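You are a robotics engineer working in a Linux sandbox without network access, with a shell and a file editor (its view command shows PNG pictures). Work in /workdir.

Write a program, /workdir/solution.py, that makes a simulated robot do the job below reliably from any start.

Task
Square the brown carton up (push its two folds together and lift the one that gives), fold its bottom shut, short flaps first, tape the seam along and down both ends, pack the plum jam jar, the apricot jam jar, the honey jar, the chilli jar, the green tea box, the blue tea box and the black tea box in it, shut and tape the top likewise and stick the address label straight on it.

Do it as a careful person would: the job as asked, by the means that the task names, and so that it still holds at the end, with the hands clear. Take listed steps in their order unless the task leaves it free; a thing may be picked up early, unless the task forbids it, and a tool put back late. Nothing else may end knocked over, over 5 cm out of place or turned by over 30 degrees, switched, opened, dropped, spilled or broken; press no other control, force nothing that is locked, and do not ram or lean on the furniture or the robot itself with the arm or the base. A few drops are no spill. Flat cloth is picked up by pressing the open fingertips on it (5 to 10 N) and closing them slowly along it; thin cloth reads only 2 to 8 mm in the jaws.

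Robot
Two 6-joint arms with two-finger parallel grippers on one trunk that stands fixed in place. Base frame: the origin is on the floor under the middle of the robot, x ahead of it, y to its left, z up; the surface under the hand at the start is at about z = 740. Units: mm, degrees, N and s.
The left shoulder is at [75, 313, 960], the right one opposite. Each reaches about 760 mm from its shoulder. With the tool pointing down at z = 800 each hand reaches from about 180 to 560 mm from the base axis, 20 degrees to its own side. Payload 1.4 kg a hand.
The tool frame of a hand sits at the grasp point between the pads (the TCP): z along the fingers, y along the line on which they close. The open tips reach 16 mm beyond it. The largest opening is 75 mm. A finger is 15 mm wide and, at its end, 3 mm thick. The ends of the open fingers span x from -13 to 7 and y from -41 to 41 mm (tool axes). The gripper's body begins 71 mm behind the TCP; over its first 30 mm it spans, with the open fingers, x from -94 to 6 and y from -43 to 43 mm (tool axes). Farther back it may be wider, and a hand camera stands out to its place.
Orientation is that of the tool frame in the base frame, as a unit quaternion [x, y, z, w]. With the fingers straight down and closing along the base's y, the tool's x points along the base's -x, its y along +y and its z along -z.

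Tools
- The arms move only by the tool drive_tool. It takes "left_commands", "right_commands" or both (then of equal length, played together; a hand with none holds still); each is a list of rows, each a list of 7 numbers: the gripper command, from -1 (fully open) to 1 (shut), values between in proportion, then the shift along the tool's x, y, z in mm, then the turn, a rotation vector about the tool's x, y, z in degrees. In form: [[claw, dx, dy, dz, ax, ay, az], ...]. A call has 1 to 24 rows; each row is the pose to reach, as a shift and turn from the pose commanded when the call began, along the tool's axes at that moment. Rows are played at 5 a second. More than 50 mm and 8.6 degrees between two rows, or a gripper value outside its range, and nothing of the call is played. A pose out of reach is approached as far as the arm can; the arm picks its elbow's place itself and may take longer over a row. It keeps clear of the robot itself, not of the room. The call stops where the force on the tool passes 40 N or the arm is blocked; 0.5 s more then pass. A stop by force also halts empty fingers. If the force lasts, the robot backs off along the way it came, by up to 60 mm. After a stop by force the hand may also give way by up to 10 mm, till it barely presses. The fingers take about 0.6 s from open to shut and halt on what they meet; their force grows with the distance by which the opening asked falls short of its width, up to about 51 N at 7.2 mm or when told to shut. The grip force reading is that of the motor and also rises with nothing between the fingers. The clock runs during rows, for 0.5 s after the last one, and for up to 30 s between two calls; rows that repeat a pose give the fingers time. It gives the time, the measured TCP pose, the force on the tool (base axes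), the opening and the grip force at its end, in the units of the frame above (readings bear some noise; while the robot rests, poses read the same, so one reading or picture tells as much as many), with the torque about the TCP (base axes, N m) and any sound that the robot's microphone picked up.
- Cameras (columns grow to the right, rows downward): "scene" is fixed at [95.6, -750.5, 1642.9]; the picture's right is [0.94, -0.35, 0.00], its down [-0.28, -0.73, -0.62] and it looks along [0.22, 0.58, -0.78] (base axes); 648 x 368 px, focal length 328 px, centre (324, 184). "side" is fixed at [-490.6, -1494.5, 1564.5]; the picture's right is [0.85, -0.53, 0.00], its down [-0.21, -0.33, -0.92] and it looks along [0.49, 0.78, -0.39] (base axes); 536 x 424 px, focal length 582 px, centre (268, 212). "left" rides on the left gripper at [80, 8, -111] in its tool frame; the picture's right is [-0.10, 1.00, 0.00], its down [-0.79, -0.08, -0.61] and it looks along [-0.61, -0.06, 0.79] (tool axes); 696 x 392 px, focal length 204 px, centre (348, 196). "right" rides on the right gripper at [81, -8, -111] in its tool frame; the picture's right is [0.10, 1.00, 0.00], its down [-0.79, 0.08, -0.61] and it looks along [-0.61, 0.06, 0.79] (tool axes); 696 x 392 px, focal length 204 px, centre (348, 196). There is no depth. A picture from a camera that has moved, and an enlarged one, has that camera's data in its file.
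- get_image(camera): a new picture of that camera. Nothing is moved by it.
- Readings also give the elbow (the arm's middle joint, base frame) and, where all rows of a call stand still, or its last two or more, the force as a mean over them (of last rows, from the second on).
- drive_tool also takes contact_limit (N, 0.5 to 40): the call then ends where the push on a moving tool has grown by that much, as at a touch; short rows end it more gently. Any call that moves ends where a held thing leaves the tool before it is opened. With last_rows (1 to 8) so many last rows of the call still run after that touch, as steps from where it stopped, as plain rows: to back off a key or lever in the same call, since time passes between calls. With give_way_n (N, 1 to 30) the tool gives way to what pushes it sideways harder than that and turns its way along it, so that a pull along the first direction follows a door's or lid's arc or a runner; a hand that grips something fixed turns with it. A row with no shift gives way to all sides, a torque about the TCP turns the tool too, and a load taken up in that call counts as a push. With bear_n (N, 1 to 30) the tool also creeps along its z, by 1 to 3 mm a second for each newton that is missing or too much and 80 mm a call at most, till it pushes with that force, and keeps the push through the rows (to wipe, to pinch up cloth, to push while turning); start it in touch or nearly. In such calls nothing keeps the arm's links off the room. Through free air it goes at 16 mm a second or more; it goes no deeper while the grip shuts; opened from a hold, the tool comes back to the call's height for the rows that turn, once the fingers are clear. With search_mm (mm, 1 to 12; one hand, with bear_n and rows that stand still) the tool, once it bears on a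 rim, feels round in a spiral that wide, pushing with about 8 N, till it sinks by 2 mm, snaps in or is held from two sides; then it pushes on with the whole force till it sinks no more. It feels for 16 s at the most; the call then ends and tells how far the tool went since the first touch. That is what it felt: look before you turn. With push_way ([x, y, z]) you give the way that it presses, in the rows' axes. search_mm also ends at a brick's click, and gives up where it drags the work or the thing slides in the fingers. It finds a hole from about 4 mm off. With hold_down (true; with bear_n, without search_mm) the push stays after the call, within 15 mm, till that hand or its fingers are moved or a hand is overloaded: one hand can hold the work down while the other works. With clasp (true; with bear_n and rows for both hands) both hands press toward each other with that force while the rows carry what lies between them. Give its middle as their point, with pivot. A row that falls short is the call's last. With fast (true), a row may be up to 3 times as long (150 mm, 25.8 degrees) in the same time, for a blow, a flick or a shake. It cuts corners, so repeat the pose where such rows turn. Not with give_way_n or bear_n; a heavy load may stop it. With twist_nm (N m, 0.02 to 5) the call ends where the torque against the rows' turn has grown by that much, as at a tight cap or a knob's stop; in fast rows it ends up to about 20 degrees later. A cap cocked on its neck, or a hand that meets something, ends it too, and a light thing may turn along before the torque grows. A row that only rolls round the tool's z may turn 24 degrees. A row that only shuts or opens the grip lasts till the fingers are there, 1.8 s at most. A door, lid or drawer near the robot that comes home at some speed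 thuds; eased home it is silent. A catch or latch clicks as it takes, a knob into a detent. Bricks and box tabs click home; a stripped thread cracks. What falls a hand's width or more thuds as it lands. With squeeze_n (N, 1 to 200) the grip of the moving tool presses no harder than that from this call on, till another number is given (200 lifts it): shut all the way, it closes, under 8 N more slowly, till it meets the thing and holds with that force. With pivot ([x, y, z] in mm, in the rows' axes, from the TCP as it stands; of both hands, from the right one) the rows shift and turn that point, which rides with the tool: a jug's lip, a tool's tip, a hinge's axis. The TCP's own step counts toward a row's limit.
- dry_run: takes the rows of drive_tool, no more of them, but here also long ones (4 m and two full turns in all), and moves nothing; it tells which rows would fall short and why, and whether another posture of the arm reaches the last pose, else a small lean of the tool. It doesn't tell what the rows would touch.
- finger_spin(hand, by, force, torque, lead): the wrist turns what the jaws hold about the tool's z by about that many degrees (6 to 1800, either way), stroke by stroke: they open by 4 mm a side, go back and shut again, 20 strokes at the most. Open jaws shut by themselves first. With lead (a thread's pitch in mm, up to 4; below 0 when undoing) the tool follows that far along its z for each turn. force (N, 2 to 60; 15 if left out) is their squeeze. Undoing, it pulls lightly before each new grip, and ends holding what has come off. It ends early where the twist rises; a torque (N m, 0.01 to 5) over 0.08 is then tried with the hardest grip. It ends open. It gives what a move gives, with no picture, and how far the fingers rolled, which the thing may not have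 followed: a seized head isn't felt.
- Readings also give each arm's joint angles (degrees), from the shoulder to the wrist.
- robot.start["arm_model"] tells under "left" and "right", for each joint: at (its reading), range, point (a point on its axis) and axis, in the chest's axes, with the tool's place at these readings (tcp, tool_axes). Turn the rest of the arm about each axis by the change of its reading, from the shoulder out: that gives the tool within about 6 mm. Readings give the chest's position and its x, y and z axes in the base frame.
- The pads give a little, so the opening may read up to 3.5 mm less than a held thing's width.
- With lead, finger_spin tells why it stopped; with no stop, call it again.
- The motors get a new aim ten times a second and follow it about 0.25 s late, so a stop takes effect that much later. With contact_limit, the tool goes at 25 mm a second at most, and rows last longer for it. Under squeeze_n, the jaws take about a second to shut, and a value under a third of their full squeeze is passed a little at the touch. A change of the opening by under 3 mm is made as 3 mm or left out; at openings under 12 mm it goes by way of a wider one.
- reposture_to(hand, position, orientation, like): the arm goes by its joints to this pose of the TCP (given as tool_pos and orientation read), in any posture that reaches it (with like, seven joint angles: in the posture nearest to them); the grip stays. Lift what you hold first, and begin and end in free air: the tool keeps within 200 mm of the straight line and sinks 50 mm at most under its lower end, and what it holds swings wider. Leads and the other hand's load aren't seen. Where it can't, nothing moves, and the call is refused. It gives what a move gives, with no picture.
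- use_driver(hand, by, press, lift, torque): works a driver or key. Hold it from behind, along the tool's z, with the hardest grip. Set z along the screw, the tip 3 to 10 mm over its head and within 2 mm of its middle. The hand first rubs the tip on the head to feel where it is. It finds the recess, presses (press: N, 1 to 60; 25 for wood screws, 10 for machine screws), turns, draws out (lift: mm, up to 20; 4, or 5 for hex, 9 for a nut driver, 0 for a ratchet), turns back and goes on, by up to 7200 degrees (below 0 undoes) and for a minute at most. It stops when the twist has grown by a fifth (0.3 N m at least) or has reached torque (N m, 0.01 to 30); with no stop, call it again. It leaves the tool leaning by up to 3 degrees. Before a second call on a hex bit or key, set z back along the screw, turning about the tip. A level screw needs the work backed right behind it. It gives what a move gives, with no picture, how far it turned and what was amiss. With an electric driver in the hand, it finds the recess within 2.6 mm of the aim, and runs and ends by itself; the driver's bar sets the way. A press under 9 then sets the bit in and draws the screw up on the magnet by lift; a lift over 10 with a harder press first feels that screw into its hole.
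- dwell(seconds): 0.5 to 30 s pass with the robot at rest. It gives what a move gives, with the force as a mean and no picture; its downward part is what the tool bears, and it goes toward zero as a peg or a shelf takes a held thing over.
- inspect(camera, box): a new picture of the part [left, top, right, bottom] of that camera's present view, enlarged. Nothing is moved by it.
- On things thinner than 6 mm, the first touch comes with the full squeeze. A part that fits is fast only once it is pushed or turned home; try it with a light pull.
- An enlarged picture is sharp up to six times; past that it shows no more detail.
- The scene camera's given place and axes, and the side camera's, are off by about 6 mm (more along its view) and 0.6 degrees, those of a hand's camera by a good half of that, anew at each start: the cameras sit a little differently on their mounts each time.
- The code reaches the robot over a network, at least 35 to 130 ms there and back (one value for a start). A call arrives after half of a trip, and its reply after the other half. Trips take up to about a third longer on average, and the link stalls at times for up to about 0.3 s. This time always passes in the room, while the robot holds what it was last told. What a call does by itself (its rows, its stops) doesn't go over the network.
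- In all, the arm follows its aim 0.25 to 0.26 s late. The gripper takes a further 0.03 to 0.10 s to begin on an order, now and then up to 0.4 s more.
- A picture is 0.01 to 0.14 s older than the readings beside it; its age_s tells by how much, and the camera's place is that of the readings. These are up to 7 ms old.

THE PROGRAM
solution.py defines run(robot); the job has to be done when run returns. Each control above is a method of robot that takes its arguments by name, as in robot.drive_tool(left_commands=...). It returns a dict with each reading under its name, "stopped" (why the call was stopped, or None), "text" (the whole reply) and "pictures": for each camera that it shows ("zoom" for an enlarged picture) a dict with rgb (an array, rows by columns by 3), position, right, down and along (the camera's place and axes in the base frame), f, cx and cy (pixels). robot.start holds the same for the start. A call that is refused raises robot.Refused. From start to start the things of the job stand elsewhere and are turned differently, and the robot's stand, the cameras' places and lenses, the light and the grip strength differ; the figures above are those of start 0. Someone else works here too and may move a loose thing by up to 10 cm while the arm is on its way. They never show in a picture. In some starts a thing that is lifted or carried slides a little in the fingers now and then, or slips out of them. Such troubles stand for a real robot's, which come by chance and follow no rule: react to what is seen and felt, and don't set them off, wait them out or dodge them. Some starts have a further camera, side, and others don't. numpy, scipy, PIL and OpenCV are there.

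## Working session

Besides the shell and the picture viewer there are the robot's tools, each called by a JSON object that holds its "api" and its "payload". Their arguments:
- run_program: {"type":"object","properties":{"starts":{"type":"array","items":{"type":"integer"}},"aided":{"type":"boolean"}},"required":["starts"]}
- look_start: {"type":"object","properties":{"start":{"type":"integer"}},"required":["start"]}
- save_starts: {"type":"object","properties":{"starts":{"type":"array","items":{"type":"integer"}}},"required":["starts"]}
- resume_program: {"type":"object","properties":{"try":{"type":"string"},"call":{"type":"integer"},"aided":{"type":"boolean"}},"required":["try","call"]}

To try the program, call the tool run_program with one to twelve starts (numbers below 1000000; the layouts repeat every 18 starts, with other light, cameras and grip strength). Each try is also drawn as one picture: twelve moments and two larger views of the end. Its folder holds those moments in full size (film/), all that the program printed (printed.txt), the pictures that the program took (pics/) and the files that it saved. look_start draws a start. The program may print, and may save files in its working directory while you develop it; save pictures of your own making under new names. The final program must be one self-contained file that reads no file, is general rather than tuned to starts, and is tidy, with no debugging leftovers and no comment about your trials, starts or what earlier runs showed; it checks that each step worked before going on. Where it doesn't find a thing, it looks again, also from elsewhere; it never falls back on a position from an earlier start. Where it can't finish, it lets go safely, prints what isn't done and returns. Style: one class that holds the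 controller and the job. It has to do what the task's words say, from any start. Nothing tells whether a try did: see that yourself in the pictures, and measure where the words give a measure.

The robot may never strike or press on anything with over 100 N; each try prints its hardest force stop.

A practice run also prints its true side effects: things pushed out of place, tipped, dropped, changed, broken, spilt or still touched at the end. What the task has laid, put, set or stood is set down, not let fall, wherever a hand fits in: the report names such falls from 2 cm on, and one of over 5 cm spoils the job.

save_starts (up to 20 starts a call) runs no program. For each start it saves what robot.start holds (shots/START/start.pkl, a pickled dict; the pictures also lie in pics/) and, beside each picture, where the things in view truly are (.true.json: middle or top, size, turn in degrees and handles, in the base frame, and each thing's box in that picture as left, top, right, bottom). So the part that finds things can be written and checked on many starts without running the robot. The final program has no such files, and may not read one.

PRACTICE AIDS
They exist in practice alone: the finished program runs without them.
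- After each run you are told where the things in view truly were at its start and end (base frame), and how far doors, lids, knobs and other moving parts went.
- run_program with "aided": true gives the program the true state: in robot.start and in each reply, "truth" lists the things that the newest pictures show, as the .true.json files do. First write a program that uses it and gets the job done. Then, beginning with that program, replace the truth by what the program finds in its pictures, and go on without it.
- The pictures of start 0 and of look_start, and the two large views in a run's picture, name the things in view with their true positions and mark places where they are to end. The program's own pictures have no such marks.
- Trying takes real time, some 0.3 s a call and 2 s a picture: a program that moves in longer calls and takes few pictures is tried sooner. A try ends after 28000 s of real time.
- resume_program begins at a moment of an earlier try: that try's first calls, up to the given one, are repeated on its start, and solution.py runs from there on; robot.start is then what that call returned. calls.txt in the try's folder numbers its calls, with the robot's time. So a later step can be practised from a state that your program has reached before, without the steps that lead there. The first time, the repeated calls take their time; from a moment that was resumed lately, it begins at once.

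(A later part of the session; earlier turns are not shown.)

View /workdir/view/a.png

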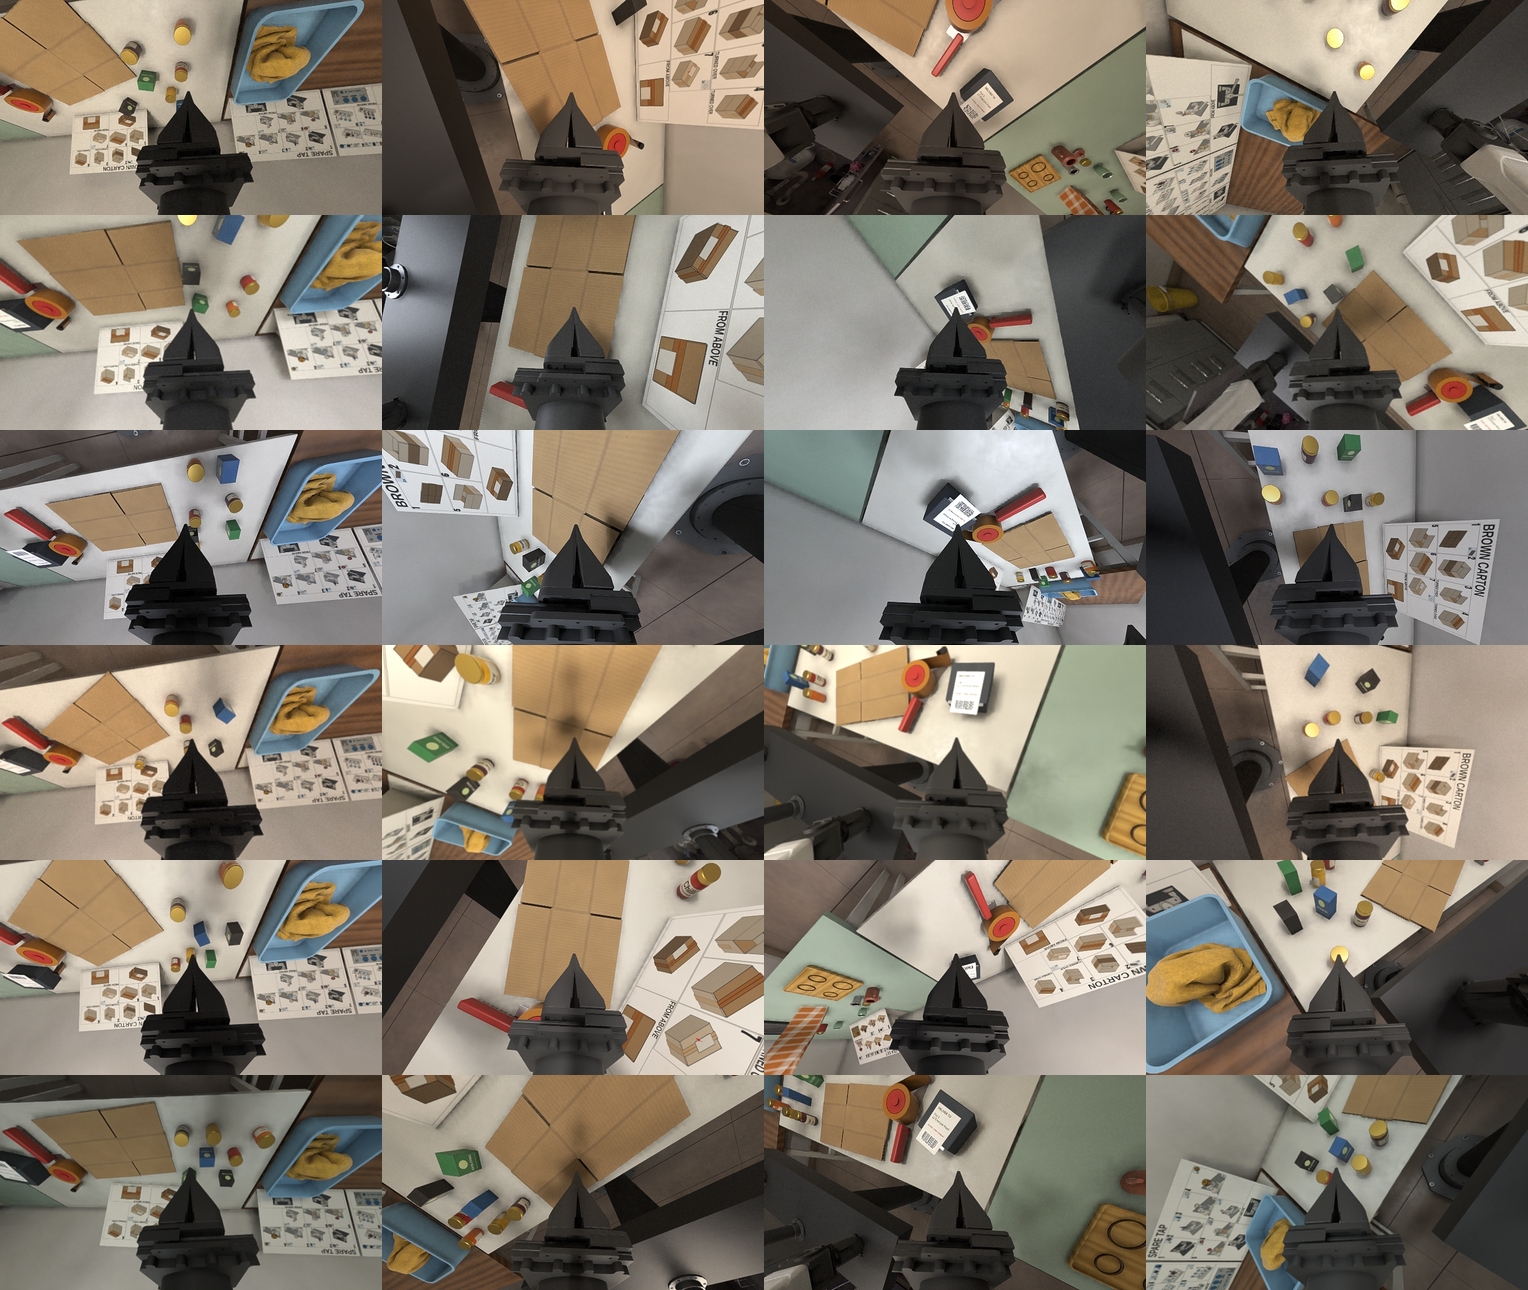

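```bash
cd /workdir; ls; ls src tools; wc -l src/*.py tools/*.py
```

```text
pics
runs
shots
solution.py
src
start0
tools
view
src:
a_geometry.py
b_image.py
c_motion.py
d_views.py
dev.py
mk.sh

tools:
ba.py
ba2.py
ba3.py
ba4.py
ba5.py
data.py
fake.py
fit0.py
fit1.py
fit2.py
fit3.py
flap.py
flip.py
gun.py
gun2.py
kin.py
label.py
last.sh
lay.py
lib.py
lib_old.py
mk.sh
mont.py
off.py
pack.py
pin.py
rect.py
sq.py
summ.py
tape.py
topviews.py
turn.py
  204 src/a_geometry.py
   11 src/b_image.py
  266 src/c_motion.py
   75 src/d_views.py
   39 src/dev.py
   59 tools/ba.py
   16 tools/ba2.py
   34 tools/ba3.py
   21 tools/ba4.py
   21 tools/ba5.py
   20 tools/data.py
   24 tools/fake.py
   68 tools/fit0.py
   30 tools/fit1.py
    9 tools/fit2.py
   59 tools/fit3.py
   97 tools/flap.py
   20 tools/flip.py
   18 tools/gun.py
   20 tools/gun2.py
   43 tools/kin.py
   25 tools/label.py
   11 tools/lay.py
  190 tools/lib.py
   88 tools/lib_old.py
   17 tools/mont.py
    4 tools/off.py
   65 tools/pack.py
   21 tools/pin.py
   28 tools/rect.py
   29 tools/sq.py
   10 tools/summ.py
   25 tools/tape.py
   21 tools/topviews.py
   19 tools/turn.py
 1707 total
```

```bash
cd /workdir; cat src/a_geometry.py src/b_image.py
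```

```text
"""Make up a carton, pack seven goods in it, tape it shut and label it.

Units are mm, degrees, N and s. Poses are planned in a frame that the hand
cameras measure; the arms' readings are calibrated against it at the start.
"""
from collections import namedtuple
from itertools import product
from types import SimpleNamespace

import cv2
import numpy as np
from scipy.optimize import least_squares
from scipy.spatial.transform import Rotation

# ---------------------------------------------------------------- geometry

X, Y, Z = np.eye(3)
TABLE = 740.0
OPEN, SHUT = 75.0, 0.0

# A place of the tool: position, axes, opening (None keeps it) and the force that it is to exert.
Pose = namedtuple("Pose", "p R grip force", defaults=(None, np.zeros(3)))
# A block: middle, axes and half sizes.
Block = namedtuple("Block", "p R half")


def vec(*values):
    return np.array(values, float)


def sin(angle):
    return np.sin(np.radians(angle))


def cos(angle):
    return np.cos(np.radians(angle))


def length(v):
    return np.linalg.norm(v, axis=-1)


def unit(v):
    return v / np.maximum(length(v), 1e-9)[..., None]


def heading(v):
    return np.degrees(np.arctan2(v[..., 1], v[..., 0]))


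def level(angle):
    """The level direction with that heading."""
    return np.stack([cos(angle), sin(angle), np.zeros_like(angle, float)], -1)


def wrap(angle, period=360):
    return (angle + period / 2) % period - period / 2


def rot(axis, angle):
    return Rotation.from_rotvec(unit(axis) * np.radians(angle)[..., None]).as_matrix()


def rotvec(R):
    return Rotation.from_matrix(R).as_rotvec(degrees=True)


def frame(z, x):
    """Axes with the given z, and x as near as can be to the given one."""
    z = unit(z)
    x = unit(x - z * np.sum(z * x, -1, keepdims=True))
    return np.stack([x, np.cross(z, x), np.broadcast_to(z, x.shape)], -1)


def leaning(toward, angle, x=None):
    """A tool that points down, its wrist leant toward a level direction."""
    return frame(-Z * cos(angle) - toward * sin(angle), toward if x is None else x)


def between(a, b, t):
    turn = Rotation.from_rotvec(rotvec(a.R.T @ b.R) * t, degrees=True).as_matrix()
    return Pose(a.p + (b.p - a.p) * t, a.R @ turn, b.grip, a.force + (b.force - a.force) * t)


def moved(pose, shift, **changes):
    return pose._replace(**{"p": pose.p + shift, "force": np.zeros(3), **changes})


def backed(pose, distance, **changes):
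    """The pose drawn back along its fingers."""
    return moved(pose, -pose.R[:, 2] * distance, **changes)


def touching(point, R, grip=SHUT, force=0.0, normal=Z, span=0.0):
    """The pose in which the fingertips bear on the plane through a point and push into it."""
    corners = vec(*product((-6, 7), (-3 - span / 2, 3 + span / 2), (0,))) @ R.T
    return Pose(point - 16 * R[:, 2] - normal * (corners @ normal).min(), R, grip, -normal * force)


CUBE = vec(*product((-1, 1), repeat=3))


def corners(block, grow=0.0):
    return block.p + (CUBE * (block.half + grow)) @ block.R.T


def cylinder(radius, low, high, sides=16):
    ring = level(np.arange(sides) * 360 / sides) * radius
    return np.vstack([ring + Z * low, ring + Z * high])


def gap(balls, block):
    """Distance of balls (x, y, z, radius) from a block, negative inside."""
    out = abs((balls[..., :3] - block.p) @ block.R) - block.half
    return length(np.maximum(out, 0)) + np.minimum(out.max(-1), 0) - balls[..., 3]


# ---------------------------------------------------------------- the arms

LOW = vec(-148, -88, 22, -88, 2, -118)
HIGH = vec(173, 118, 162, 88, 178, 118)
WRIST_TO_TCP = vec(43.9, 0, 166.3)
STIFFNESS = vec(80, 80, 80, 11, 10.5, 10)       # N m per radian
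FRICTION = vec(.34, .88, .82, .75, .8, .7)      # by this a joint trails its command
PLAY = vec(-.13, 0, 0, -.06, -.15, -.22)        # by this a link trails its motor
SAG = vec(0, .45, .6, .5, -.5, 0)               # of the links, per unit of gravity load
DROOP = vec(0, 0, -.3, -.2, .5, 0)              # of the motors, likewise
PLATFORM = Block(vec(0, 0, 420), np.eye(3), vec(150, 420, 420))
MAST = Block(vec(-60, 0, 1200), np.eye(3), vec(60, 60, 600))


def shoulder(side):
    """side is 1 for the right arm and -1 for the left."""
    return vec(60, -300 * side, 960)


def forward(side, q):
    """Tool position, tool axes and the chain (shoulder, elbow, bend, wrist, wrist centre)."""
    upper, fore, pitch = np.moveaxis(np.cumsum(q[..., 1:4], -1), -1, 0)
    out = level(side * q[..., 0])

    def along(angle):
        return out * sin(angle)[..., None] + Z * cos(angle)[..., None]

    top = shoulder(side) + 20 * out
    elbow = top + 264 * along(upper)
    bend = elbow + 60 * along(fore - 90) + 40 * along(fore)
    wrist = bend + 205 * along(fore)
    centre = wrist + 73.9 * along(pitch)
    angles = np.stack([side * q[..., 0], pitch, side * (q[..., 4] - 90)], -1)
    R = Rotation.from_euler("ZYX", angles, degrees=True).as_matrix() @ rot(Z, side * q[..., 5])
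    return centre + R @ WRIST_TO_TCP, R, (top, elbow, bend, wrist, centre)


def inverse(side, p, R):
    centre = p - R @ WRIST_TO_TCP - shoulder(side)
    swing = heading(centre)
    L = rot(Z, -swing) @ R
    pitch = np.degrees(np.arctan2(L[..., 0, 2], L[..., 2, 2])) % 360
    out = length(centre[..., :2]) - 20 - 73.9 * sin(pitch)
    up = centre[..., 2] - 73.9 * cos(pitch)
    fore = np.hypot(60, 245)
    knee = np.degrees(np.arccos(np.clip((out ** 2 + up ** 2 - 264 ** 2 - fore ** 2) / (528 * fore), -1, 1)))
    q2 = np.degrees(np.arctan2(out, up) - np.arctan2(fore * sin(knee), 264 + fore * cos(knee)))
    q3 = knee + np.degrees(np.arctan2(60, 245))
    q5 = 90 - side * np.degrees(np.arcsin(np.clip(L[..., 1, 2], -1, 1)))
    q6 = side * np.degrees(np.arctan2(L[..., 1, 0], L[..., 1, 1]))
    return np.stack([side * swing, q2, q3, pitch - q2 - q3, q5, q6], -1)


def slack(q):
    """Degrees left to the nearest joint limit."""
    return np.minimum(q - LOW, HIGH - q).min(-1)


def gravity(q):
    """The arm's own weight on each joint, in the units of SAG and DROOP."""
    upper, fore, pitch = np.moveaxis(np.cumsum(q[..., 1:4], -1), -1, 0)
    hand = 1.2 * sin(pitch) * (74 + 60 * sin(q[..., 4]))
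    elbow = 1.8 * (245 * sin(fore) - 60 * cos(fore)) + hand
    none = np.zeros_like(hand)
    return np.stack([none, (792 * sin(upper) + elbow) / 1000, elbow / 1000, hand / 200,
                     cos(pitch) * cos(q[..., 4]), none], -1)


def yielding(side, q, force, point):
    """By how much each soft joint gives when the tool exerts a force at a point of its own."""
    p, R, _ = forward(side, q + np.vstack([np.zeros(6), np.eye(6) * .01]))
    work = (p + R @ point) @ force / 1000
    return np.degrees((work[1:] - work[0]) / np.radians(.01) / STIFFNESS)


def hand_balls(side, width):
    """The hand in its tool frame, as convex groups of balls: two fingers, body, motor, camera."""
    finger = vec(*[(x, r, z, r) for z, r, xs in ((13, 2.5, (-4, 5)), (0, 4, (-12, -4, 3)),
                                                 (-20, 7, (-26, -13, 0)), (-40, 10, (-48, -25, -3)),
                                                 (-58, 13, (-80, -55, -30, -6))) for x in xs])
    finger[:, 1] += width / 2
    body = vec(*[(x, y, -82, 14) for x in (-80, -56, -32, -8) for y in (-29, 0, 29)])
    motor = vec(*[(-44, 0, z, 29) for z in (-114, -140, -166)])
    camera = vec((10, 0, -125, 8), (35, 0, -125, 8), (58, -5 * side, -125, 8), (81, -8 * side, -120, 16))
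    return [finger, finger * (1, -1, 1, 1), body, motor, camera]


# ---------------------------------------------------------------- pictures

def camera_axes(picture):
    return frame(vec(*picture["along"]), vec(*picture["right"]))


def project(view, points):
    local = (points - view.p) @ view.R
    return view.middle + view.f * local[..., :2] / np.maximum(local[..., 2:], 5)
```

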